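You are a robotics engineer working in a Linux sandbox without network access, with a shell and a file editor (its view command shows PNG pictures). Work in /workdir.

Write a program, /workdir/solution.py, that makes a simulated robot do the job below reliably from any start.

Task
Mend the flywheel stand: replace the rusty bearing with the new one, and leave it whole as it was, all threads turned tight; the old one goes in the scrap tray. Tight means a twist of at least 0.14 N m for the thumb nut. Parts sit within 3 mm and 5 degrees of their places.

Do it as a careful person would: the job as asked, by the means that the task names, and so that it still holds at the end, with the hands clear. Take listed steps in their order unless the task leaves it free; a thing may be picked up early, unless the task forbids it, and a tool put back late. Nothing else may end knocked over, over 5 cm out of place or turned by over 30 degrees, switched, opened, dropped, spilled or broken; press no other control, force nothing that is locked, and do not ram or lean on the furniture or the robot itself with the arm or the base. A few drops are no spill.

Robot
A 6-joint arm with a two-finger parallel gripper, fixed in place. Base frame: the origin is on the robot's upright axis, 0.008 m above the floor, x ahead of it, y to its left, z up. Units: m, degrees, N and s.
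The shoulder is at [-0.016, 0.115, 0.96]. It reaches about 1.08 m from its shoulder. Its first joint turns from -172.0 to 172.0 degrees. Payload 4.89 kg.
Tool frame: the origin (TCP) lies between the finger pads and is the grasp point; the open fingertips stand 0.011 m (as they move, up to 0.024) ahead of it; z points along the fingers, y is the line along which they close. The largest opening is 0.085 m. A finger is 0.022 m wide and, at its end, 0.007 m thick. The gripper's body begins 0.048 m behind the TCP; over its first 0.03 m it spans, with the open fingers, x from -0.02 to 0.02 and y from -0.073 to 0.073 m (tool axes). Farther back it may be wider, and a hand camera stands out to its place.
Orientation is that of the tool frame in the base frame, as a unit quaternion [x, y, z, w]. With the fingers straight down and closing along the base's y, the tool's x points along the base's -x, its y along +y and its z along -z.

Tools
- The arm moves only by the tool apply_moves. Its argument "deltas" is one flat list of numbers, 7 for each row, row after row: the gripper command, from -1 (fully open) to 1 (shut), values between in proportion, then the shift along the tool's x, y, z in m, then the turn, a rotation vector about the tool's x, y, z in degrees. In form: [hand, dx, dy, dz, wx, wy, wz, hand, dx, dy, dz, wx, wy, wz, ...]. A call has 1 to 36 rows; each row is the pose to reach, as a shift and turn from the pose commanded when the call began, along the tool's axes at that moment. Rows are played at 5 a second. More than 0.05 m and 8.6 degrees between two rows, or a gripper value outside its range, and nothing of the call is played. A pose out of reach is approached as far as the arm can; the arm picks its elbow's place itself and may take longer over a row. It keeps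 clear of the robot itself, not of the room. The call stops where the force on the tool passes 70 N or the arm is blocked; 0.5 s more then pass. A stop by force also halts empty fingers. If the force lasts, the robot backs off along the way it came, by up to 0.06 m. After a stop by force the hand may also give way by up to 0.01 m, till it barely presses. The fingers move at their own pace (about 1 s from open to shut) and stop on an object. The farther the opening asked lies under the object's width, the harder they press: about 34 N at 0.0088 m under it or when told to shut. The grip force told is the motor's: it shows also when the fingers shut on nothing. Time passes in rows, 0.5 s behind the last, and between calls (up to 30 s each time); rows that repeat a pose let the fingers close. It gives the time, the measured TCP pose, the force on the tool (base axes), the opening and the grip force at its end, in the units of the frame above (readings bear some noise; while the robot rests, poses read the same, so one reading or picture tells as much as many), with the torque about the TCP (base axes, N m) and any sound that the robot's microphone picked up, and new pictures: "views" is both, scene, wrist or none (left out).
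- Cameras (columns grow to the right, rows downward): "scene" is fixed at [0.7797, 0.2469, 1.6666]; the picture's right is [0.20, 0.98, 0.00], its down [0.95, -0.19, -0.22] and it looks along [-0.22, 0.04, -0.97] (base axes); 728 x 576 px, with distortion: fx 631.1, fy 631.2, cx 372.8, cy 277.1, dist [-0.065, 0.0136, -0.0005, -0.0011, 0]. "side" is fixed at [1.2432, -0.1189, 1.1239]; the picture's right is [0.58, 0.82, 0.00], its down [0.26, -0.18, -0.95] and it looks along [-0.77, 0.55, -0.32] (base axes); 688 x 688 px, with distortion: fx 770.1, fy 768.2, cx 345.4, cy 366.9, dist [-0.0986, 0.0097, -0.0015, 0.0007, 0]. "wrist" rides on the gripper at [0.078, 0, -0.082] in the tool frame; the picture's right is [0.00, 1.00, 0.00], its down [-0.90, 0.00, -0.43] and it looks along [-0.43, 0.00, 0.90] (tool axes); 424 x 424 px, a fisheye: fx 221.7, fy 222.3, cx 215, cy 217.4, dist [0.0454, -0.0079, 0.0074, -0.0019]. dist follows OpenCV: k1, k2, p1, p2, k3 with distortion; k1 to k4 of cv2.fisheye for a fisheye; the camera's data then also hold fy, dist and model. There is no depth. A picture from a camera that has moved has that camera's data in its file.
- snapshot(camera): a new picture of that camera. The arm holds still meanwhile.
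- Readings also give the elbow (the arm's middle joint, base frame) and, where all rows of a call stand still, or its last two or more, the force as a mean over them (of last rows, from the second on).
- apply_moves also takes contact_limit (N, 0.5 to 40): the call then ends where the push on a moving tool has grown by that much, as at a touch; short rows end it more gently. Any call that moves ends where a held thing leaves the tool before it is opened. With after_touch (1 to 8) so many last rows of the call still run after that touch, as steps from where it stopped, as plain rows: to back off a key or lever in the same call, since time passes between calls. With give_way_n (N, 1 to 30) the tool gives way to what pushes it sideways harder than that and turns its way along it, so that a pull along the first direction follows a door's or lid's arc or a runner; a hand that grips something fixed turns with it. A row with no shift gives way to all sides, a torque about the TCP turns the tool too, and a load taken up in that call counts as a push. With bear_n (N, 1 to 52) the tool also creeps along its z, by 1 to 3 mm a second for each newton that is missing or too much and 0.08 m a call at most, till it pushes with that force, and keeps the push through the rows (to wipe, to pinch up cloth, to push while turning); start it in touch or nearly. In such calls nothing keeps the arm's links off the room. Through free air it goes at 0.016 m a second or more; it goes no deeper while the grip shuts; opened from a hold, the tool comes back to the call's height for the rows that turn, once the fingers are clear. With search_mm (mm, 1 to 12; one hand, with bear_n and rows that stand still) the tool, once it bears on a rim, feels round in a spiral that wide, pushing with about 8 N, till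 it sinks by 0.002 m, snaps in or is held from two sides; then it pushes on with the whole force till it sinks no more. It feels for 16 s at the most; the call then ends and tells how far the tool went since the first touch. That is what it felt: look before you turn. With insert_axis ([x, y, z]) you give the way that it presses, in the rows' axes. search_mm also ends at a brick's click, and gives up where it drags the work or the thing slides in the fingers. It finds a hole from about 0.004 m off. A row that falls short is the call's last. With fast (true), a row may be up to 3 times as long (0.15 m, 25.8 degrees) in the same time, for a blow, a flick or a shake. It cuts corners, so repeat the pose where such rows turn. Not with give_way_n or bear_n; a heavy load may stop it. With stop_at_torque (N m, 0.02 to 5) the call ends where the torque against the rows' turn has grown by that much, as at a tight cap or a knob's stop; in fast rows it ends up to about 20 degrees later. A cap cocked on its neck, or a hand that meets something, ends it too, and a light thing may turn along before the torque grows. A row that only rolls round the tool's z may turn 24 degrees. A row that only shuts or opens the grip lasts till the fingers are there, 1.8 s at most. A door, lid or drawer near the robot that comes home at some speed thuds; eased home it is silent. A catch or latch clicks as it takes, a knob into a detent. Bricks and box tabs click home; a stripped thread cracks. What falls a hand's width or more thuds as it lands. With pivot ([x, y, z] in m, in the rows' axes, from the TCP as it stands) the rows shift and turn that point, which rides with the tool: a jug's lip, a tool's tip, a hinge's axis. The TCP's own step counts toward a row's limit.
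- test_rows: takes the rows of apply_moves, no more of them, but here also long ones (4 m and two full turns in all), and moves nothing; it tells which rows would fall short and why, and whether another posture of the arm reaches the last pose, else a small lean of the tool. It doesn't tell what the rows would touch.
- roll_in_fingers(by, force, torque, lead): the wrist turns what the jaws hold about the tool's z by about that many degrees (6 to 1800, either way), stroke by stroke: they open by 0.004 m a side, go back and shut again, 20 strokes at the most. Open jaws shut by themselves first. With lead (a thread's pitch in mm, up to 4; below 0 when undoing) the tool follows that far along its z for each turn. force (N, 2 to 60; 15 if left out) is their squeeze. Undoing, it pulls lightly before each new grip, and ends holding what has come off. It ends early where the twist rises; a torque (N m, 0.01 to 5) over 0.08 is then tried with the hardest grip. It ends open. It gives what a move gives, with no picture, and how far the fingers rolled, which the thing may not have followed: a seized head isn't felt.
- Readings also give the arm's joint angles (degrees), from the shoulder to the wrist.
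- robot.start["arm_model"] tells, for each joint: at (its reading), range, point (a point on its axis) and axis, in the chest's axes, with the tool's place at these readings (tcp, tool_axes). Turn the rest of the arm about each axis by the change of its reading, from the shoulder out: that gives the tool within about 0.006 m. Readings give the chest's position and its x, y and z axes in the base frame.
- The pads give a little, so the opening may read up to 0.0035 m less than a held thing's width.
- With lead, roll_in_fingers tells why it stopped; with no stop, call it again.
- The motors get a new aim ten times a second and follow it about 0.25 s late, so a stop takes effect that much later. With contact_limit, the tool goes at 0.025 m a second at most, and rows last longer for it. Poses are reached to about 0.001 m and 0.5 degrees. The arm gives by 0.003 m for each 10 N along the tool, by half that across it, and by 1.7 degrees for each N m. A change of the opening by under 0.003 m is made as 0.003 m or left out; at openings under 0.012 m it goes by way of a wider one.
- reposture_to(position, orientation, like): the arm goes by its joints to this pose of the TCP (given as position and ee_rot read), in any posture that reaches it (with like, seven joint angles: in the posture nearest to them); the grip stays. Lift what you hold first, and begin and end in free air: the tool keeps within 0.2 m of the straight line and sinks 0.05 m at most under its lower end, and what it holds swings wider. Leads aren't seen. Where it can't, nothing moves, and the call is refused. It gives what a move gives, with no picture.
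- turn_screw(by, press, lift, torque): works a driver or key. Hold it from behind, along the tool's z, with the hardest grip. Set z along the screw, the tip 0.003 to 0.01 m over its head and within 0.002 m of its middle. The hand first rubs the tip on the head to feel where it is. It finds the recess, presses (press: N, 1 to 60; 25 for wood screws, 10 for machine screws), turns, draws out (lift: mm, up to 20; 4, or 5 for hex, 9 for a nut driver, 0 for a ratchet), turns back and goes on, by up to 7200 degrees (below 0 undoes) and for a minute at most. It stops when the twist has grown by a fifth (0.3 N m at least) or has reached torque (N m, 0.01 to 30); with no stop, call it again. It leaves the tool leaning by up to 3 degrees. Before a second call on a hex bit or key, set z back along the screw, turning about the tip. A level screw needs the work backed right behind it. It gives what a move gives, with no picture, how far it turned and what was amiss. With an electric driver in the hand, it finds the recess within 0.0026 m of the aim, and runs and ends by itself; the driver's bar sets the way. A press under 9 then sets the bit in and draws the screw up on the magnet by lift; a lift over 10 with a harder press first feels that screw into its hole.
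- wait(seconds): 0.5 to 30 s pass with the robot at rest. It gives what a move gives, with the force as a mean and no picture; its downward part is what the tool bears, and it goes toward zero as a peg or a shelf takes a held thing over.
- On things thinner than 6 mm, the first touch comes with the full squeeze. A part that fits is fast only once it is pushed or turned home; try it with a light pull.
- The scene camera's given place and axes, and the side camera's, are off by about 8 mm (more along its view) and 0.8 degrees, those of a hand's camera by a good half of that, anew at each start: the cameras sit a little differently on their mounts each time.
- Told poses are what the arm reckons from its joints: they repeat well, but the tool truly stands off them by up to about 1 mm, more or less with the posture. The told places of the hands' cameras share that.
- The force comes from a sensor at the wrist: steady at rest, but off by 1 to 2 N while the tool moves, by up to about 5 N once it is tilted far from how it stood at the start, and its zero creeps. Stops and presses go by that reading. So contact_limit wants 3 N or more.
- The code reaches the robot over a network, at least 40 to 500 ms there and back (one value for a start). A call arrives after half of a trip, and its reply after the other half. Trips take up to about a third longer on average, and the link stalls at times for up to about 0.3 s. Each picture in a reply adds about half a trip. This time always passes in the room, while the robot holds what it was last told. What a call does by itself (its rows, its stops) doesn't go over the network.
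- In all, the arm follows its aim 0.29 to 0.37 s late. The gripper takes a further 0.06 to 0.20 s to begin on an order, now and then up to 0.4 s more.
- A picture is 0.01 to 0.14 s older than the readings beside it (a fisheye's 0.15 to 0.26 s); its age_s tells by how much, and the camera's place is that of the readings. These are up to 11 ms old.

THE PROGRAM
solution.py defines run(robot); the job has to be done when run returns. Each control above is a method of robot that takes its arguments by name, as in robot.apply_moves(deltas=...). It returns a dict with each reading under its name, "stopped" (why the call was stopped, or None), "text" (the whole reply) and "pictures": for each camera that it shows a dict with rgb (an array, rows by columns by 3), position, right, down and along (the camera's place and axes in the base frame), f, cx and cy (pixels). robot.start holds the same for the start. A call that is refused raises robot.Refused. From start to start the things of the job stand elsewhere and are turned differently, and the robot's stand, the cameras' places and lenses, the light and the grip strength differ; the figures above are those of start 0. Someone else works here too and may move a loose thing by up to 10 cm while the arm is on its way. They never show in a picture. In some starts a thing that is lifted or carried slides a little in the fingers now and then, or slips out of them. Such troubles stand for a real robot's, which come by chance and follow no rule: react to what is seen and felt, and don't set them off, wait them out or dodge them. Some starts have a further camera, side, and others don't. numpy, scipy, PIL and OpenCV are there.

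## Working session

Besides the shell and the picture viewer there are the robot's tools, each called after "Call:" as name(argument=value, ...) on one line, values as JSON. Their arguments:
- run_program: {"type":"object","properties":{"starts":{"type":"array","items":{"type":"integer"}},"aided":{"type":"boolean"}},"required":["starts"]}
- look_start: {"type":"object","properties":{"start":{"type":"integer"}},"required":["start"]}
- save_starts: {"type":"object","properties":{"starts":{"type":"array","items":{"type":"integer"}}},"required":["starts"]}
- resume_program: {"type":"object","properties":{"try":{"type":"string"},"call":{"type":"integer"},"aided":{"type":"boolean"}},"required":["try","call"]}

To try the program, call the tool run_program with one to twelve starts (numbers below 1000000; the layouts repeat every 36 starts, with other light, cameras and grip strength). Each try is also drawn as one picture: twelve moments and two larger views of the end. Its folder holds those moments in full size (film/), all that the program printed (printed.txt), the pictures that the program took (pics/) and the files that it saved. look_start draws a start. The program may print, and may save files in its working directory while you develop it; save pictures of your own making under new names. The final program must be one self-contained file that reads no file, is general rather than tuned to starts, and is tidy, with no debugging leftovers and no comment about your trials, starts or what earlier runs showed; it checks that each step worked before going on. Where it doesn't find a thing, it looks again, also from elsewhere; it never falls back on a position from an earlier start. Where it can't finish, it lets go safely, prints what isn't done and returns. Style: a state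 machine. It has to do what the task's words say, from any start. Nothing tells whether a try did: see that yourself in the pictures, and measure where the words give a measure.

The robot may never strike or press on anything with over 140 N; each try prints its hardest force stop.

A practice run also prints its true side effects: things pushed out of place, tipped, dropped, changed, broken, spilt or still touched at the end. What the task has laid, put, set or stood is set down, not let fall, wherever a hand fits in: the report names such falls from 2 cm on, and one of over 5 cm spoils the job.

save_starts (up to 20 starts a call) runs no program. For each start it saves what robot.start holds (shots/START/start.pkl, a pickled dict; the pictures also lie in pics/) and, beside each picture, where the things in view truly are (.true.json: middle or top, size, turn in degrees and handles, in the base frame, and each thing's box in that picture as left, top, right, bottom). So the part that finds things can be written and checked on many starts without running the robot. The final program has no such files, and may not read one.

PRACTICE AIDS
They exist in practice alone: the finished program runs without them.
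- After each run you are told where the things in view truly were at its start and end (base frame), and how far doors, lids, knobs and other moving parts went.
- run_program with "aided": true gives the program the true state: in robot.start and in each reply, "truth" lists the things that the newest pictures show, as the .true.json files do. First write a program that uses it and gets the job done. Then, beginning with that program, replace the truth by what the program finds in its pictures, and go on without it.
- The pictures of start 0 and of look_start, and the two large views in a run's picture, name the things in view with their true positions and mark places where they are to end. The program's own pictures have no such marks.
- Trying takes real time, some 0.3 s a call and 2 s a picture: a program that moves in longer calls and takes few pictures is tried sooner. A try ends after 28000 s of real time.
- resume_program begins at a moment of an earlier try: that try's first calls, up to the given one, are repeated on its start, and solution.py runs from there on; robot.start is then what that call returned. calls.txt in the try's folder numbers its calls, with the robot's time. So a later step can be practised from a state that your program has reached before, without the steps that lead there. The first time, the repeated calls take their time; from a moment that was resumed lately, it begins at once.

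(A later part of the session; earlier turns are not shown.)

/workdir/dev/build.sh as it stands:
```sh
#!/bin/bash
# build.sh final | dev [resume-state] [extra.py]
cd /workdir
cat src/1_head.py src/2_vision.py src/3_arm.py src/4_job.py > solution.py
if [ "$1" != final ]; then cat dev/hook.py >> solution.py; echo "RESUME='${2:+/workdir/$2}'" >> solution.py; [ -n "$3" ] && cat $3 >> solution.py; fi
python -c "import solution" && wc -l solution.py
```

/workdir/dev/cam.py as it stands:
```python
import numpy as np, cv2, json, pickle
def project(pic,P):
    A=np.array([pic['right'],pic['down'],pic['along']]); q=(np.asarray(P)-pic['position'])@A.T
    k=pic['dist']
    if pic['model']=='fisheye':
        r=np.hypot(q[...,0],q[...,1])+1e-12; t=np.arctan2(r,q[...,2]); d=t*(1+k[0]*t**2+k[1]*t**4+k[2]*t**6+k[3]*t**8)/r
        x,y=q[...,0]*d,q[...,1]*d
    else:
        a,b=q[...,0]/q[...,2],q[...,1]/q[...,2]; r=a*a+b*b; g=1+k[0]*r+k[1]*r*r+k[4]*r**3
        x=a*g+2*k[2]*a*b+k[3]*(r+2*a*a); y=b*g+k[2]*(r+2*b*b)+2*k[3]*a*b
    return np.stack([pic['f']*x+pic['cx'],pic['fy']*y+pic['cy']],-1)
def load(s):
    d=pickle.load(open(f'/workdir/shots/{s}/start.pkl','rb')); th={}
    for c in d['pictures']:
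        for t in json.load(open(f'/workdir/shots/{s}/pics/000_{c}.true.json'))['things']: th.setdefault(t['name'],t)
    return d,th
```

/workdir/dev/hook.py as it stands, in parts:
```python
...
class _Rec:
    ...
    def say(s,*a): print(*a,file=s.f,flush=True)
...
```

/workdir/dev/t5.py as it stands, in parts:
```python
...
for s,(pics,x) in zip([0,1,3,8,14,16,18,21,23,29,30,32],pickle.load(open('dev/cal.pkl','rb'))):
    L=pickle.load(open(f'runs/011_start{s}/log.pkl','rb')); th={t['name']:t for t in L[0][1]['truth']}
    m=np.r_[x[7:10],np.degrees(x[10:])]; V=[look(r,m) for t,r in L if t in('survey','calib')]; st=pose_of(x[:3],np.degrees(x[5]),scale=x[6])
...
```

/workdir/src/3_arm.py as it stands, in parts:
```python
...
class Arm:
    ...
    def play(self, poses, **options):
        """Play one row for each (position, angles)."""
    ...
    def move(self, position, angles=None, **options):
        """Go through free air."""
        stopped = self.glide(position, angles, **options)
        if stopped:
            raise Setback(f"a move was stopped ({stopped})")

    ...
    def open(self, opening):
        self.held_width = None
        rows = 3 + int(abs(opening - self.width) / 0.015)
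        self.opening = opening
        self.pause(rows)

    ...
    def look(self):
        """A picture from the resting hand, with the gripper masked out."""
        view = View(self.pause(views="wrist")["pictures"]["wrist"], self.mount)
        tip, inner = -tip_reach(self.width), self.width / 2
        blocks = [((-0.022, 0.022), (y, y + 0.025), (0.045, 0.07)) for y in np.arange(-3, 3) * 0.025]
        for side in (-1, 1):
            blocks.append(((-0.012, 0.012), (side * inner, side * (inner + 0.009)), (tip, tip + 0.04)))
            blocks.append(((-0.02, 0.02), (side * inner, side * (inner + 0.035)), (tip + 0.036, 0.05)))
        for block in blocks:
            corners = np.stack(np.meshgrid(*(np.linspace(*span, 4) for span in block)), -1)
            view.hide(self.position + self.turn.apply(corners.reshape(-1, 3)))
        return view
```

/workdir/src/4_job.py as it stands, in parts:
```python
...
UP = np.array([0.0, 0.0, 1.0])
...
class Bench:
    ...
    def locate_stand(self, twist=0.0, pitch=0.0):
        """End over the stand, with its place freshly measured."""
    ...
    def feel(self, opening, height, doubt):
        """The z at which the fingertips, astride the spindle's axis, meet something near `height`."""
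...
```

```bash
cd /workdir && f=runs/012_start9/dev.txt; grep -E '^(==|#|!!)' $f | cut -c1-170; sed -n '/== press/,/== fetch the fly/p' $f | cut -c1-200; sed -n '/== tighten/,/== withd/p' $f | tail -16| cut -c1-250; du -sh runs/012_start9
```

```text
== find the stand call 0 real 0
== measure the stand call 1 real 1
# feel (np.float64(0.0557877291696157), 0.042, 0.03) -> nominal 43.9
# feel (0.014, 0.08900000000000001, 0.012) -> nominal 85.0
== survey the desk call 26 real 38
== take off the nut call 34 real 52
# stand [0.3179 0.782  0.7659 0.5763 0.     0.     0.9963] ERR [ 1.9 -1.  -0.1] mm true yaw 1.0 tilt 0
# feel (0.014, 0.08900000000000001, 0.012) -> nominal 85.2
# held thumb nut {'fresh': True} [ -0.0569  -0.0536 -27.4917] pitch 0.0 tilt 0.0 s 0.996 q 0.82 ERR [ 1.8 -0.6  1.4] mm true yaw -32.0 tilt 1
== park the nut call 52 real 302
== take off the flywheel call 59 real 316
# stand [0.3176 0.7823 0.7659 0.6016 0.     0.     0.9963] ERR [ 1.6 -0.7 -0.1] mm true yaw 1.0 tilt 0
# held flywheel {'fresh': True} [ -0.3807  -0.4503 -34.0177] pitch -0.4 tilt 0.0 s 0.992 q 0.73 ERR [ 1.3 -1.  -0.2] mm true yaw 1.0 tilt 0
== park the flywheel call 68 real 333
== pull the rusty bearing call 74 real 345
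# stand [0.3177 0.7819 0.7659 0.5505 0.     0.     0.9963] ERR [ 1.7 -1.1 -0.1] mm true yaw 1.0 tilt 0
# held rusty bearing {'fresh': True} [  0.15    -0.39   -25.4139] pitch 0.0 tilt 0.0 s 0.985 q 0.66 ERR [ 2.  -0.9 -0.2] mm true yaw 1.0 tilt 0
== scrap the rusty bearing call 85 real 360
# held rusty bearing {} [  0.1996  -0.5288 -24.7011] pitch 2.6 tilt -2.7 s 0.985 q 0.75 ERR [ 1.2 -0.1  1.1] mm true yaw 11.0 tilt 0
== fetch the new bearing call 94 real 378
!! moved scrap tray [0.161, 0.79, 0.881] [0.168, 0.792, 0.776] -23.0 -22.0
# locate new bearing [ 0.4708  0.7949  0.7643  0.     -1.842   0.6004  0.9963] (-10.0, 0.0) ERR [ 1.8 -1.1 -1.7] mm true yaw -78.0 tilt 0
# held new bearing {'fresh': True} [  0.2097  -0.3153 -25.0895] pitch -0.0 tilt 0.0 s 1.022 q 0.90 ERR [ 2.6 -0.  -1.7] mm true yaw -77.0 tilt 0
== put on the new bearing call 105 real 391
# stand [0.3177 0.7822 0.7659 0.619  0.     0.     0.9963] ERR [ 0.7 -0.8 -0.1] mm true yaw 1.0 tilt 0
# held new bearing {} [  1.193   -0.3199 -26.011 ] pitch 1.5 tilt -1.9 s 1.022 q 0.89 ERR [ 2.9  1.  -2.3] mm true yaw -59.0 tilt 0
== press the new bearing home call 114 real 408
# stand [0.3178 0.782  0.7659 0.5501 0.     0.     0.9963] ERR [ 0.8 -1.  -0.1] mm true yaw 1.0 tilt 0
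# feel (np.float64(0.016955344689932848), 0.076, 0.012) -> nominal 77.5
!! press the new bearing home: the new bearing stands 26 mm proud
== press the new bearing home call 124 real 423
# stand [0.3177 0.7821 0.7659 0.6067 0.     0.     0.9963] ERR [ 0.7 -0.9 -0.1] mm true yaw 1.0 tilt 0
# feel (np.float64(0.016955344689932848), 0.076, 0.012) -> nominal 68.3
== fetch the flywheel call 134 real 438
# locate flywheel [ 0.5638  0.7324  0.7643  0.     -0.4334 -0.0497  0.9963] (0.0, 0.0) ERR [ 1.8 -0.6 -1.7] mm true yaw -14.0 tilt 0
# held flywheel {'fresh': True} [  0.854   -0.2531 -34.3256] pitch 0.5 tilt 0.0 s 1.004 q 0.77 ERR [ 2.5  0.3 -1.8] mm true yaw -15.0 tilt 0
== put on the flywheel call 148 real 455
# stand [0.3178 0.7821 0.7659 0.4963 0.     0.     0.9963] ERR [ 0.8 -0.9 -0.1] mm true yaw 1.0 tilt 0
# held flywheel {} [ -1.0133  -0.261  -32.7155] pitch 1.8 tilt -1.4 s 1.004 q 0.67 ERR [ 0.8 -0.7  0.1] mm true yaw 1.0 tilt 0
== align the flywheel call 159 real 478
# stand [0.3179 0.7827 0.7659 0.6742 0.     0.     0.9963] ERR [ 0.9 -0.3 -0.1] mm true yaw 1.0 tilt 0
# stand [0.3177 0.7828 0.7659 0.6156 0.     0.     0.9963] ERR [ 0.7 -0.2 -0.1] mm true yaw 1.0 tilt 0
== fetch the nut call 165 real 484
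# locate thumb nut [0.4495 0.718  0.7655 0.     0.4326 1.939  0.9963] (0.0, 0.0) ERR [ 1.5 -1.  -0.5] mm true yaw 168.0 tilt 0
# held thumb nut {'fresh': True} [ -0.4165  -0.1337 -26.5631] pitch -0.1 tilt 0.0 s 1.012 q 0.81 ERR [ 1.2 -0.7 -0.5] mm true yaw 168.0 tilt 0
== put on the nut call 176 real 497
# stand [0.3179 0.7826 0.7659 0.7685 0.     0.     0.9963] ERR [ 0.9 -0.4 -0.1] mm true yaw 1.0 tilt 0
# held thumb nut {} [  0.6799  -0.4403 -27.6018] pitch 1.2 tilt -1.5 s 1.012 q 0.86 ERR [ 1.9  0.1 -1.2] mm true yaw 179.0 tilt 1
== tighten the nut call 185 real 513
# stand [0.3178 0.7827 0.7659 0.6209 0.     0.     0.9963] ERR [ 0.8 -0.3 -0.1] mm true yaw 1.0 tilt 0
# feel (0.014, 0.08900000000000001, 0.012) -> nominal 91.9
# feel (0.014, 0.08900000000000001, 0.012) -> nominal 84.9
== withdraw call 211 real 704
!! Done.
# end flywheel stand base (array([0.317, 0.783, 0.766]), 1.0, 0)
# end new bearing (array([0.317, 0.783, 0.798]), -59.0, 0)
# end brass flywheel (array([0.316, 0.783, 0.8  ]), 1.0, 0)
# end thumb nut (array([0.317, 0.783, 0.835]), -9.0, 0)
# end rusty bearing (array([0.16 , 0.795, 0.77 ]), 10.0, 0)
# end scrap tray (array([0.168, 0.792, 0.766]), -22.0, 0)
# real 707 mount [ 0.0016 -0.0061 -0.0062  0.2659 -0.3125 -0.3103]
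== press the new bearing home call 114 real 408
  115 t389 mv1  [317.4 781.7 901.2] [62.5  0.2 -0. ] j6 -0.1 F [-0.6, 0.1, 0.4] Tz -0.01 w42.9 0.0   
  116 t390 mv2 {'views': 'wrist'} [317.6 781.9 901.4] [62.5  0.1  0.1] j6 -0.1 F [-0.35, -0.15, 0.14] Tz 0.0 w42.9 0.0   
# stand [0.3178 0.782  0.7659 0.5501 0.     0.     0.9963] ERR [ 0.8 -1.  -0.1] mm true yaw 1.0 tilt 0
  117 t392 mv4  [317.6 781.9 901.4] [62.5  0.1  0.1] j6 -0.1 F [-0.35, -0.18, 0.14] Tz -0.01 w16.7 0.1   
  118 t393 mv2  [317.8 782.2 877.1] [62.5  0.1  0.1] j6 -0.1 F [-0.3, 0.0, 0.6] Tz 0.01 w16.7 0.0   
  119 t395 mv12 {'contact_limit': 4.0} [318.5 782.2 867.3] [62.5  0.1  0.1] j6 -0.1 F [-0.4, -0.1, 1.0] Tz 0.01 w16.7 0.0  stopped in row 8: the force on the tool changed by as much as was asked; the 
  120 t396 mv1  [318.5 782.1 879. ] [62.5  0.1  0.1] j6 -0.1 F [-0.5, -0.3, 0.2] Tz 0.0 w16.7 0.0   
# feel (np.float64(0.016955344689932848), 0.076, 0.012) -> nominal 77.5
  121 t400 mv26 {'contact_limit': 35} [318.9 783.3 864.8] [62.5 -0.4 -0.2] j6 0.0 F [0.1, 0.3, 0.5] Tz -0.01 w16.7 0.0  stopped in row 13: the force on the tool changed by as much as was asked; the co
  122 t401 mv21 {'contact_limit': 15} [317.9 781.4 858. ] [62.5 -0.2  0. ] j6 -0.1 F [-0.6, 0.0, 1.6] Tz 0.01 w16.7 0.1  stopped in row 7: the force on the tool changed by as much as was asked; the co
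  123 t403 mv19 {'contact_limit': 10} [317.9 781.4 858. ] [62.5 -0.2  0. ] j6 -0.1 F [-0.6, -0.4, 1.5] Tz 0.01 w16.7 0.0  stopped in row 4: the force on the tool changed by as much as was asked; the c
  124 t405 mv9  [317.9 782.3 897.7] [62.4 -0.3 -0. ] j6 -0.1 F [-0.3, -0.2, -0.4] Tz -0.01 w16.7 0.0   
!! press the new bearing home: the new bearing stands 26 mm proud
== press the new bearing home call 124 real 423
  125 t406 mv1  [317.7 782.3 900.6] [62.4 -0.3 -0. ] j6 -0.1 F [-0.2, -0.4, -0.2] Tz 0.0 w16.7 0.1   
  126 t407 mv1  [318.  782.2 901.8] [62.4  0.2 -0.3] j6 0.0 F [-0.1, 0.0, -0.3] Tz 0.0 w16.7 0.1   
  127 t408 mv2 {'views': 'wrist'} [317.9 782.2 901.6] [62.4  0.2 -0.3] j6 0.0 F [-0.2, -0.21, -0.22] Tz 0.0 w16.7 0.0   
# stand [0.3177 0.7821 0.7659 0.6067 0.     0.     0.9963] ERR [ 0.7 -0.9 -0.1] mm true yaw 1.0 tilt 0
  128 t410 mv3  [318.  782.2 901.7] [62.4  0.2 -0.3] j6 0.0 F [-0.17, -0.18, -0.24] Tz 0.0 w16.7 0.0   
  129 t411 mv2  [317.3 781.7 876.9] [62.4  0.2  0.4] j6 -0.2 F [-0.7, -0.2, 0.4] Tz 0.0 w16.7 0.2   
  130 t412 mv1  [317.9 781.9 878.5] [62.4 -0.2  0. ] j6 -0.1 F [-0.5, -0.2, 0.3] Tz 0.0 w16.7 0.1   
  131 t415 mv13 {'contact_limit': 4.0} [318.  782.2 858.1] [62.4 -0.2  0. ] j6 -0.1 F [-0.4, -0.2, 1.0] Tz 0.02 w16.7 0.1  stopped in row 13: the force on the tool changed by as much as was asked; the
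  132 t416 mv1  [318. 782. 870.] [62.4 -0.2  0. ] j6 -0.1 F [-0.5, -0.6, -0.1] Tz -0.01 w16.7 0.1   
# feel (np.float64(0.016955344689932848), 0.076, 0.012) -> nominal 68.3
  133 t420 mv23 {'contact_limit': 35} [318.5 782.7 831.9] [62.4  0.  -0.3] j6 0.0 F [-0.1, -0.3, 3.1] Tz 0.0 w16.7 0.1  stopped in row 21: the force on the tool changed by as much as was asked; the co
  134 t423 mv9  [317.5 782.2 870.9] [62.4  0.  -0.3] j6 0.1 F [-0.6, -0.2, -0.1] Tz -0.01 w16.7 0.1   
== fetch the flywheel call 134 real 438
  198 t588 roll_in_fingers {'by': 1800, 'lead': 1.25, 'force': 20, 'torque': 0.2} [317.8 782.3 865.6] [-87.4   0.2  -0.3] j6 149.7 F [-0.62, -0.29, -0.45] Tz -0.01 w44.4 0.0 1050.0  
  199 t653 roll_in_fingers {'by': 1800, 'lead': 1.25, 'force': 20, 'torque': 0.2} [317.6 782.  864.3] [-87.2  -0.1   0.1] j6 149.7 F [-0.82, -0.24, -0.68] Tz 0.0 w44.4 0.0 900.0  
  200 t675 roll_in_fingers {'by': 1800, 'lead': 1.25, 'force': 20, 'torque': 0.2} [317.8 782.1 864.6] [61.6 -0.3  0.5] j6 0.7 F [-0.51, -0.13, -0.31] Tz -0.01 w44.4 0.0 19.0 the twist at the wrist rose to the torque asked for 
  201 t677 mv6  [317.8 782.1 864.7] [61.6 -0.3  0.5] j6 0.6 F [-0.52, -0.14, -0.18] Tz 0.03 w29.7 36.4   
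  202 t680 mv21 {'stop_at_torque': 0.26} [317.9 782.2 864.6] [56.1 -0.1  0.5] j6 6.2 F [-0.6, -0.2, -0.3] Tz -0.26 w29.7 36.0  stopped in row 8: the torque grew by the amount asked; the commanded pose is now the measured one 
  203 t682 mv3  [317.9 782.2 864.6] [56.6 -0.1  0.5] j6 5.6 F [-0.62, -0.22, -0.28] Tz -0.01 w40.5 0.1   
  204 t683 mv4  [317.7 781.9 900.9] [56.6 -0.1  0.5] j6 5.6 F [-0.5, -0.4, -0.6] Tz -0.03 w40.5 0.0   
  205 t684 mv1  [317.8 783.4 900.8] [62.3  0.2  0.1] j6 0.1 F [-1.0, -0.5, -0.2] Tz -0.02 w40.5 0.0   
  206 t686 mv4  [317.7 783.4 900.8] [62.3  0.3  0.2] j6 0.1 F [-1.06, -0.45, -0.3] Tz -0.02 w13.6 0.0   
  207 t687 mv1  [318.  782.1 890.5] [62.3 -0.4  0. ] j6 0.0 F [-0.7, 0.1, 0.4] Tz -0.01 w13.6 0.1   
  208 t688 mv1  [317.5 783.3 891. ] [62.3 -0.1 -0.3] j6 0.2 F [-0.4, 0.2, 0.0] Tz 0.0 w13.6 0.2   
  209 t689 mv1  [318.  782.2 890.9] [62.3  0.2  0.1] j6 0.0 F [-0.7, 0.1, -0.1] Tz -0.02 w13.6 0.1   
  210 t692 mv13 {'contact_limit': 4.0} [317.9 782.7 874.6] [62.3  0.2  0.1] j6 0.0 F [-0.8, -0.6, 0.2] Tz 0.0 w13.6 0.1  stopped in row 11: the force on the tool changed by as much as was asked; the commanded pose now lies on the r 
  211 t692 mv1  [318.  782.6 887.1] [62.3  0.2  0.1] j6 0.0 F [-0.7, -0.2, -0.8] Tz -0.02 w13.6 0.0   
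# feel (0.014, 0.08900000000000001, 0.012) -> nominal 84.9
== withdraw call 211 real 704
66M	runs/012_start9
```

```bash
cd /workdir && f=runs/012_start9/dev.txt; sed -n '/== pull/,/== press/p' $f | grep -v '^#' | cut -c1-150 | sed -n '8,26p;38,46p'; cat > dev/lg.py <<'EOF'
import pickle,cv2,numpy as np,sys,glob
def loadlog(d):
    L=pickle.load(open(d+'/log.pkl','rb'))
    for _,_,r in L:
        for p in (r.get('pictures') or {}).values():
            if isinstance(p,dict) and p['rgb'].ndim==1: p['rgb']=cv2.imdecode(p['rgb'],1)
    return L
if __name__=='__main__':
    # lg.py run from to [cam] [crop]
    d=glob.glob('/workdir/runs/'+sys.argv[1])[0]; L=loadlog(d); a,b=int(sys.argv[2]),int(sys.argv[3]); crop='crop' in sys.argv; ims=[]
    for i,(n,k,r) in enumerate(L):
        if a<=i<=b:
            for c,p in (r.get('pictures') or {}).items():
                im=p['rgb'][...,::-1]
                if crop and c=='wrist': im=im[110:350,95:335]
                im=cv2.resize(((im/255.)**0.7*255).astype(np.uint8),(400,400)); cv2.putText(im,str(i),(3,16),0,0.6,(0,255,255),2); ims.append(im)
    ims=ims[:12]; n=min(4,len(ims))
    while len(ims)%n: ims.append(ims[0]*0)
    cv2.imwrite('/workdir/v/a.jpg',np.vstack([np.hstack(ims[i:i+n]) for i in range(0,len(ims),n)]))
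EOF
python dev/lg.py 012_start9 85 100; python -c "
import sys; sys.path.insert(0,'dev')
from lg import *
L=loadlog('runs/012_start9')
ks=set()
for i,(n,k,r) in enumerate(L):
    new=set(r)-ks; ks|=new
    if new and i: print(i,{k:r[k] for k in new})
print(L[121][2]['stopped'])
"
```

```text
  81 t330 mv1  [317.7 782.2 835.6] [62.  -0.5  0.1] j6 0.4 F [-0.3, -0.3, 0.5] Tz 0.0 w45.1 0.1   
  82 t332 mv5 {'contact_limit': 5} [317.7 782.1 823.1] [62.4  0.  -0.3] j6 0.0 F [-0.2, -0.1, 0.5] Tz 0.01 w45.1 0.1   
  83 t334 mv6  [317.5 782.2 823.2] [62.4  0.  -0.3] j6 0.0 F [-1.02, 0.21, 0.46] Tz 0.0 w31.7 36.8   
  84 t335 mv2 {'views': 'wrist'} [317.5 782.2 823.2] [62.4  0.  -0.3] j6 0.0 F [-1.43, 0.41, 0.5] Tz 0.02 w31.7 37.0   
  85 t339 mv16 {'contact_limit': 30} [318.3 782.  884.5] [62.4  0.  -0.3] j6 0.0 F [0.2, -0.3, 0.2] Tz 0.0 w31.7 36.5   
== scrap the rusty bearing call 85 real 360
  86 t340 mv2  [318.2 781.8 901.1] [62.4  0.1 -0.2] j6 0.0 F [-0.3, 0.1, -0.8] Tz 0.0 w31.7 36.4   
  87 t342 mv5  [170.6 811.8 900.8] [72.8 -0.1  0.1] j6 0.0 F [0.7, -0.1, -0.1] Tz 0.0 w31.7 37.2   
  88 t343 mv2 {'views': 'wrist'} [170.7 811.8 900.7] [72.8 -0.1  0.1] j6 0.0 F [0.76, -0.17, -0.07] Tz 0.01 w31.7 36.7   
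  89 t344 mv2 {'views': 'wrist'} [170.7 811.8 900.8] [72.8 -0.1  0.1] j6 0.0 F [0.71, -0.19, -0.07] Tz 0.01 w31.7 36.4   
  90 t345 mv1  [163.  790.6 901. ] [72.9  2.8 -0.1] j6 0.0 F [-0.6, 0.1, 0.0] Tz 0.02 w31.7 36.9   
  91 t347 mv4  [163.4 790.3 828.9] [72.9  2.5  0.1] j6 -0.1 F [-0.3, -0.2, 0.1] Tz 0.02 w31.7 37.3   
  92 t350 mv15 {'contact_limit': 4.0} [163.5 790.7 795.8] [72.9  2.5  0.1] j6 -0.1 F [-0.2, -0.4, 1.4] Tz 0.02 w31.7 36.7  stopped in row 14: the forc
  93 t352 mv3  [163.5 790.7 795.8] [72.9  2.5  0.1] j6 -0.1 F [-0.15, -0.19, 1.13] Tz 0.02 w42.0 0.0   
  94 t354 mv9  [163.6 790.8 901.2] [72.9  2.5  0.1] j6 -0.1 F [-0.2, 0.0, -0.8] Tz -0.01 w42.0 0.1   
== fetch the new bearing call 94 real 378
!! moved scrap tray [0.161, 0.79, 0.881] [0.168, 0.792, 0.776] -23.0 -22.0
  95 t357 mv5  [163.6 790.8 900.9] [72.9  2.5  0.1] j6 -0.1 F [-0.3, -0.15, -0.54] Tz -0.01 w85.1 0.0   
  96 t359 mv8  [429.8 823.6 902. ] [47.2  0.1 -0.3] j6 10.1 F [-0.2, -0.2, 0.0] Tz 0.01 w85.1 0.1   
  107 t377 mv5  [317.7 782.  900.8] [62.3 -0.4 -0.2] j6 0.3 F [-0.1, -0.4, -0.1] Tz 0.0 w31.7 37.2   
  108 t378 mv2 {'views': 'wrist'} [317.9 782.  900.7] [62.1 -0.4 -0.2] j6 0.3 F [0.08, -0.55, -0.38] Tz 0.0 w31.7 37.0   
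  109 t380 mv2 {'views': 'wrist'} [317.9 782.  900.7] [62.1 -0.4 -0.2] j6 0.3 F [0.05, -0.55, -0.36] Tz 0.0 w31.7 37.0   
  110 t381 mv2  [317.4 782.2 884.5] [62.7  1.4  0.2] j6 -0.2 F [-0.3, 0.1, 0.3] Tz 0.01 w31.7 36.5   
  111 t382 mv1  [317.3 782.  876.8] [62.6  1.5  0.2] j6 -0.2 F [-0.4, -0.2, 0.2] Tz 0.01 w31.7 36.4   
  112 t385 mv13 {'contact_limit': 4} [317.4 782.1 856.9] [62.1  1.8 -0.1] j6 0.4 F [0.2, 1.9, 0.9] Tz 0.0 w31.7 36.7  stopped in row 13: the force on 
  113 t386 mv3  [317.4 782.1 856.9] [62.1  1.8 -0.1] j6 0.4 F [-0.51, 0.51, 0.28] Tz 0.0 w42.9 0.1   
  114 t388 mv4  [316.6 782.  900.8] [62.1  1.7 -0.1] j6 0.4 F [-0.5, -0.4, -0.3] Tz -0.01 w42.9 0.1   
== press the new bearing home call 114 real 408
1 {'taken': ''}
2 {"joints allow a turn about the tool's z of": [110.0, -230.0], 'mean force': [0.03, -0.01, 0.03]}
19 {'stopped in row 17': "the force on the tool changed by as much as was asked; the commanded pose now lies on the row's line, as far along as the tool got"}
25 {'stopped in row 12': "the force on the tool changed by as much as was asked; the commanded pose now lies on the row's line, as far along as the tool got"}
39 {'stopped in row 11': "the force on the tool changed by as much as was asked; the commanded pose now lies on the row's line, as far along as the tool got"}
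47 {'fingers rolled': -870.0, 'strokes': 6}
57 {'stopped in row 15': "the force on the tool changed by as much as was asked; the commanded pose now lies on the row's line, as far along as the tool got"}
92 {'stopped in row 14': "the force on the tool changed by as much as was asked; the commanded pose now lies on the row's line, as far along as the tool got"}
95 {'heard': 'thud'}
112 {'stopped in row 13': "the force on the tool changed by as much as was asked; the commanded pose now lies on the row's line, as far along as the tool got"}
119 {'stopped in row 8': "the force on the tool changed by as much as was asked; the commanded pose now lies on the row's line, as far along as the tool got"}
122 {'stopped in row 7': "the force on the tool changed by as much as was asked; the commanded pose now lies on the row's line, as far along as the tool got"}
123 {'stopped in row 4': "the force on the tool changed by as much as was asked; the commanded pose now lies on the row's line, as far along as the tool got"}
133 {'stopped in row 21': "the force on the tool changed by as much as was asked; the commanded pose now lies on the row's line, as far along as the tool got"}
157 {'stopped in row 29': "the force on the tool changed by as much as was asked; the commanded pose now lies on the row's line, as far along as the tool got"}
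stopped in row 13: the force on the tool changed by as much as was asked; the commanded pose now lies on the row's line, as far along as the tool got
```

View /workdir/v/a.jpg

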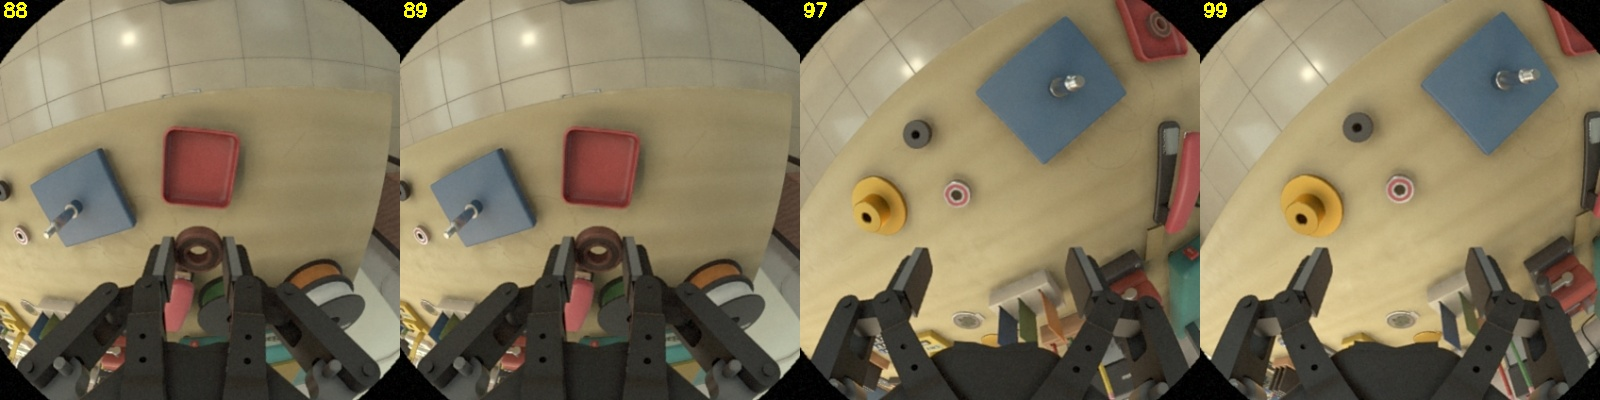

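```bash
cd /workdir && cat > dev/x.py <<'EOF'
def EXTRA(job,rec):
    arm=job.arm; job.locate_stand(); o=0.017
    job.feel(o,0.076,0.012); rec.say(rec.truth['new bearing'])
    arm.move(arm.position-UP*0.012)
    for i in range(20):
        arm.play([(arm.position-UP*0.003,arm.angles)]*3)
        if arm.force[2]>50: break
    arm.look(); rec.say(rec.truth['new bearing'])
EOF
dev/build.sh dev runs/012_start9/state114.pkl dev/x.py; python -c "
import sys; sys.path.insert(0,'dev')
from cam import *
for s in range(0,40,2):
    d,t=load(s); print(s,t['flywheel stand base']['size'][0],t.get('scrap',{}).get('size'),t.get('scrap tray',{}).get('size'),end=' | ')
"
```

```text
1177 solution.py
0 0.113 [0.065, 0.079] [0.071, 0.085, 0.018] | 2 0.117 [0.074, 0.074] None | 4 0.113 [0.073, 0.076] None | 6 0.113 [0.064, 0.079] None | 8 0.118 [0.073, 0.081] None | 10 0.112 [0.069, 0.079] [0.076, 0.085, 0.019] | 12 0.117 [0.075, 0.077] None | 14 0.119 [0.068, 0.077] [0.074, 0.083, 0.018] | 16 0.111 [0.07, 0.082] None | 18 0.113 [0.066, 0.082] [0.072, 0.088, 0.018] | 20 0.115 [0.068, 0.078] None | 22 0.117 [0.065, 0.084] None | 24 0.115 [0.065, 0.078] None | 26 0.114 [0.068, 0.079] None | 28 0.113 [0.064, 0.075] None | 30 0.116 [0.064, 0.081] None | 32 0.116 [0.066, 0.079] None | 34 0.114 [0.071, 0.076] None | 36 0.113 [0.065, 0.079] None | 38 0.117 [0.074, 0.074] None | 
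```

Call:
resume_program(try="012_start9", call=114, aided=true)

```text
start 9: the program ran to its end; ended at 424 s after 29 calls; force stops 0; side effects: fw bearing is still touched; picture: runs/013_start9/film.png
truly, at the start (base frame, m): flywheel stand base middle [0.316, 0.783, 0.807], turned 1.0 degrees; new bearing middle [0.469, 0.796, 0.771], turned -78.0 degrees; brass flywheel middle [0.316, 0.783, 0.817], turned 1.0 degrees; thumb nut middle [0.316, 0.783, 0.843], turned 1.0 degrees; scrap top [0.163, 0.789, 0.77], turned -23.0 degrees; scrap tray middle [0.163, 0.789, 0.776], turned -23.0 degrees
truly, at the end (base frame, m): flywheel stand base middle [0.317, 0.783, 0.807], turned 1.0 degrees; new bearing middle [0.316, 0.783, 0.803], turned -59.0 degrees; brass flywheel middle [0.562, 0.733, 0.783], turned -14.0 degrees; thumb nut middle [0.448, 0.719, 0.774], turned 168.0 degrees; rusty bearing middle [0.16, 0.795, 0.775], turned 10.0 degrees; scrap top [0.168, 0.792, 0.77], turned -22.0 degrees; scrap tray middle [0.168, 0.792, 0.776], turned -22.0 degrees; stapler arm middle [0.252, 0.96, 0.805], turned to -0.0 degrees (shut 0.0, open 9.0); stapler middle [0.252, 0.958, 0.781], turned 60.0 degrees; pencil sharpener crank middle [0.407, 1.007, 0.836], turned to 0.0 degrees (shut 0.0, open 360.0); expired gym card middle [0.486, 0.988, 0.813], turned 80.0 degrees; plywood offcut middle [0.313, 1.049, 0.769], turned 65.0 degrees; filament spool middle [0.175, 1.012, 0.786], turned 30.0 degrees; expired bus card middle [0.522, 0.982, 0.813], turned 80.0 degrees; card rack middle [0.52, 0.982, 0.781], turned -10.0 degrees; expired library card middle [0.554, 0.977, 0.813], turned 80.0 degrees
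truly, parts that move: stapler arm turns from 0 (shut) to 9 (open) degrees: -0 at the start, -0 to -0 on the way, -0 at the end; pencil sharpener crank turns from 0 (shut) to 360 (open) degrees: 0 at the start, 0 to 0 on the way, 0 at the end; filament printer switch turns from -11 (shut) to 11 (open) degrees: -11 at the start, -11 to -11 on the way, -11 at the end; filament printer start button slides from 0 (shut) to 2 (open) mm: -0 at the start, -0 to -0 on the way, -0 at the end; pencil clamp slides from 0 (shut) to 20 (open) mm: 20 at the start, 20 to 20 on the way, 20 at the end; pens drawer slides from 0 (shut) to 404 (open) mm: 0 at the start, 0 to 0 on the way, 0 at the end
```

```bash
cd /workdir && cut -c1-150 runs/013_start9/dev.txt | head -40; sed -n 112,117p runs/012_start9/calls.txt | cut -c1-150
```

```text
  115 t389 mv1  [317.6 781.7 901.3] [62.5  0.1  0.1] j6 -0.1 F [-0.7, -0.2, 0.2] Tz -0.01 w42.9 0.0   
  116 t390 mv2 {'views': 'wrist'} [317.6 781.9 901.4] [62.5  0.1  0.1] j6 -0.1 F [-0.67, -0.29, 0.06] Tz 0.0 w42.9 0.0   
# stand [0.3178 0.782  0.7659 0.5547 0.     0.     0.9963] ERR [ 0.8 -1.  -0.1] mm true yaw 1.0 tilt 0
  117 t392 mv4  [317.6 781.9 901.4] [62.5  0.1  0.1] j6 -0.1 F [-0.67, -0.31, 0.05] Tz 0.0 w16.7 0.1   
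  118 t393 mv2  [318.  781.9 876.7] [62.5  0.1  0.1] j6 -0.1 F [-0.5, 0.1, 0.5] Tz 0.01 w16.7 0.1   
  119 t395 mv12 {'contact_limit': 4.0} [318.4 782.1 867.6] [62.5  0.1  0.1] j6 -0.1 F [-0.6, -0.2, 0.7] Tz 0.01 w16.7 0.0  stopped in row 7: the force
  120 t396 mv1  [318.4 782.2 879.7] [62.5  0.1  0.1] j6 -0.1 F [-0.6, -0.3, 0.1] Tz 0.0 w16.7 0.2   
# feel (0.017, 0.076, 0.012) -> nominal 77.8
{'name': 'new bearing', 'centre': [0.315, 0.781, 0.837], 'size': [0.032, 0.032, 0.01], 'yaw': -59.0, 'tilt': 7, 'foot_top_z': [0.83, 0.845]}
  121 t397 mv1  [318.2 782.1 867.4] [62.5  0.1  0.1] j6 -0.1 F [-0.5, -0.2, 1.1] Tz 0.02 w16.7 0.0   
  122 t398 mv3  [318.2 782.2 867. ] [62.4 -0.3 -0. ] j6 -0.1 F [-1.4, -1.63, 5.62] Tz 0.02 w16.7 0.2   
  123 t400 mv3  [318.4 782.4 866.7] [62.4 -0.3 -0. ] j6 -0.1 F [-1.78, -2.64, 9.1] Tz 0.02 w16.7 0.3   
  124 t401 mv3  [318.5 782.6 866.6] [62.5 -0.5 -0.1] j6 -0.1 F [-2.38, -4.01, 14.62] Tz 0.02 w16.7 0.2   
  125 t402 mv3  [319.1 782.9 866.6] [62.5 -0.6 -0.1] j6 -0.1 F [-1.63, -4.14, 19.3] Tz 0.04 w16.7 0.7   
  126 t404 mv3  [319.3 783.2 866.3] [62.4 -0.7 -0.2] j6 0.0 F [-1.15, -4.8, 24.23] Tz 0.04 w17.2 1.7   
  127 t405 mv3  [319.4 783.2 866.2] [62.4 -0.8 -0.1] j6 -0.1 F [-1.58, -3.07, 28.14] Tz 0.01 w16.7 1.1   
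  128 t406 mv3  [319.6 784.  859.6] [62.4 -0.7 -0. ] j6 -0.1 F [0.38, -0.48, 23.79] Tz 0.02 w17.2 1.4   
  129 t407 mv3  [319.3 784.  856.9] [62.4 -0.7 -0. ] j6 0.0 F [1.23, -0.59, 23.09] Tz 0.02 w17.2 0.8   
  130 t409 mv3  [319.4 784.1 854.3] [62.4 -0.7 -0.2] j6 0.0 F [1.16, -1.11, 23.03] Tz 0.02 w17.2 1.5   
  131 t410 mv3  [319.3 784.1 851.2] [62.4 -0.7 -0.2] j6 0.0 F [1.21, -1.42, 23.28] Tz 0.01 w17.2 1.4   
  132 t411 mv3  [319.5 784.  848.1] [62.4 -0.6 -0.1] j6 0.0 F [1.16, -1.39, 23.0] Tz 0.02 w17.2 2.1   
  133 t413 mv3  [319.4 784.3 844.6] [62.4 -0.6 -0.1] j6 0.0 F [1.44, -1.0, 22.71] Tz 0.01 w17.2 0.8   
  134 t414 mv3  [319.1 784.1 841.7] [62.4 -0.6 -0.1] j6 0.0 F [1.56, -0.72, 22.77] Tz 0.02 w17.2 1.1   
  135 t415 mv3  [319.4 784.1 838.6] [62.4 -0.6 -0.1] j6 0.0 F [1.07, -1.19, 22.98] Tz 0.01 w17.2 1.3   
  136 t416 mv3  [319.4 784.3 835.6] [62.4 -0.6 -0.1] j6 0.0 F [0.91, -1.59, 22.98] Tz 0.02 w17.2 0.9   
  137 t418 mv3  [319.5 784.3 832.6] [62.4 -0.6 -0.1] j6 0.0 F [0.84, -1.87, 22.93] Tz 0.02 w17.2 1.1   
  138 t419 mv3  [319.3 784.4 831.8] [62.4 -0.6 -0.1] j6 0.0 F [0.33, -2.81, 26.96] Tz 0.01 w17.2 1.6   
  139 t420 mv3  [319.3 784.3 831.8] [62.4 -0.7 -0.2] j6 0.0 F [-0.13, -0.98, 31.49] Tz 0.0 w17.2 1.3   
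  140 t422 mv3  [319.2 784.5 831.8] [62.4 -0.5 -0. ] j6 0.0 F [-0.91, -4.44, 37.07] Tz 0.0 w17.6 2.3   
  141 t423 mv3  [319.2 784.5 831.8] [62.4 -0.7 -0.2] j6 0.0 F [-1.48, -3.27, 42.27] Tz 0.02 w17.2 1.8   
  142 t424 mv2 {'views': 'wrist'} [319.2 784.5 831.8] [62.4 -0.7 -0.2] j6 0.0 F [-1.53, -3.2, 42.38] Tz 0.02 w17.2 2.3   
{'name': 'new bearing', 'centre': [0.316, 0.783, 0.803], 'size': [0.032, 0.032, 0.01], 'yaw': -59.0, 'tilt': 0, 'foot_top_z': [0.798, 0.808]}
  143 snapshot {'camera': 'wrist'}
# end flywheel stand base (array([0.317, 0.783, 0.766]), 1.0, 0)
# end new bearing (array([0.316, 0.783, 0.798]), -59.0, 0)
# end brass flywheel (array([0.562, 0.733, 0.766]), -14.0, 0)
# end thumb nut (array([0.448, 0.719, 0.766]), 168.0, 0)
# end rusty bearing (array([0.16 , 0.795, 0.77 ]), 10.0, 0)
# end scrap tray (array([0.168, 0.792, 0.766]), -22.0, 0)
# real 42 mount [ 0.0016 -0.0061 -0.0062  0.2659 -0.3125 -0.3103]
112 384.9 s apply_moves
113 386.4 s apply_moves
114 387.9 s apply_moves
115 388.8 s apply_moves
116 389.9 s apply_moves
117 392.1 s apply_moves
```

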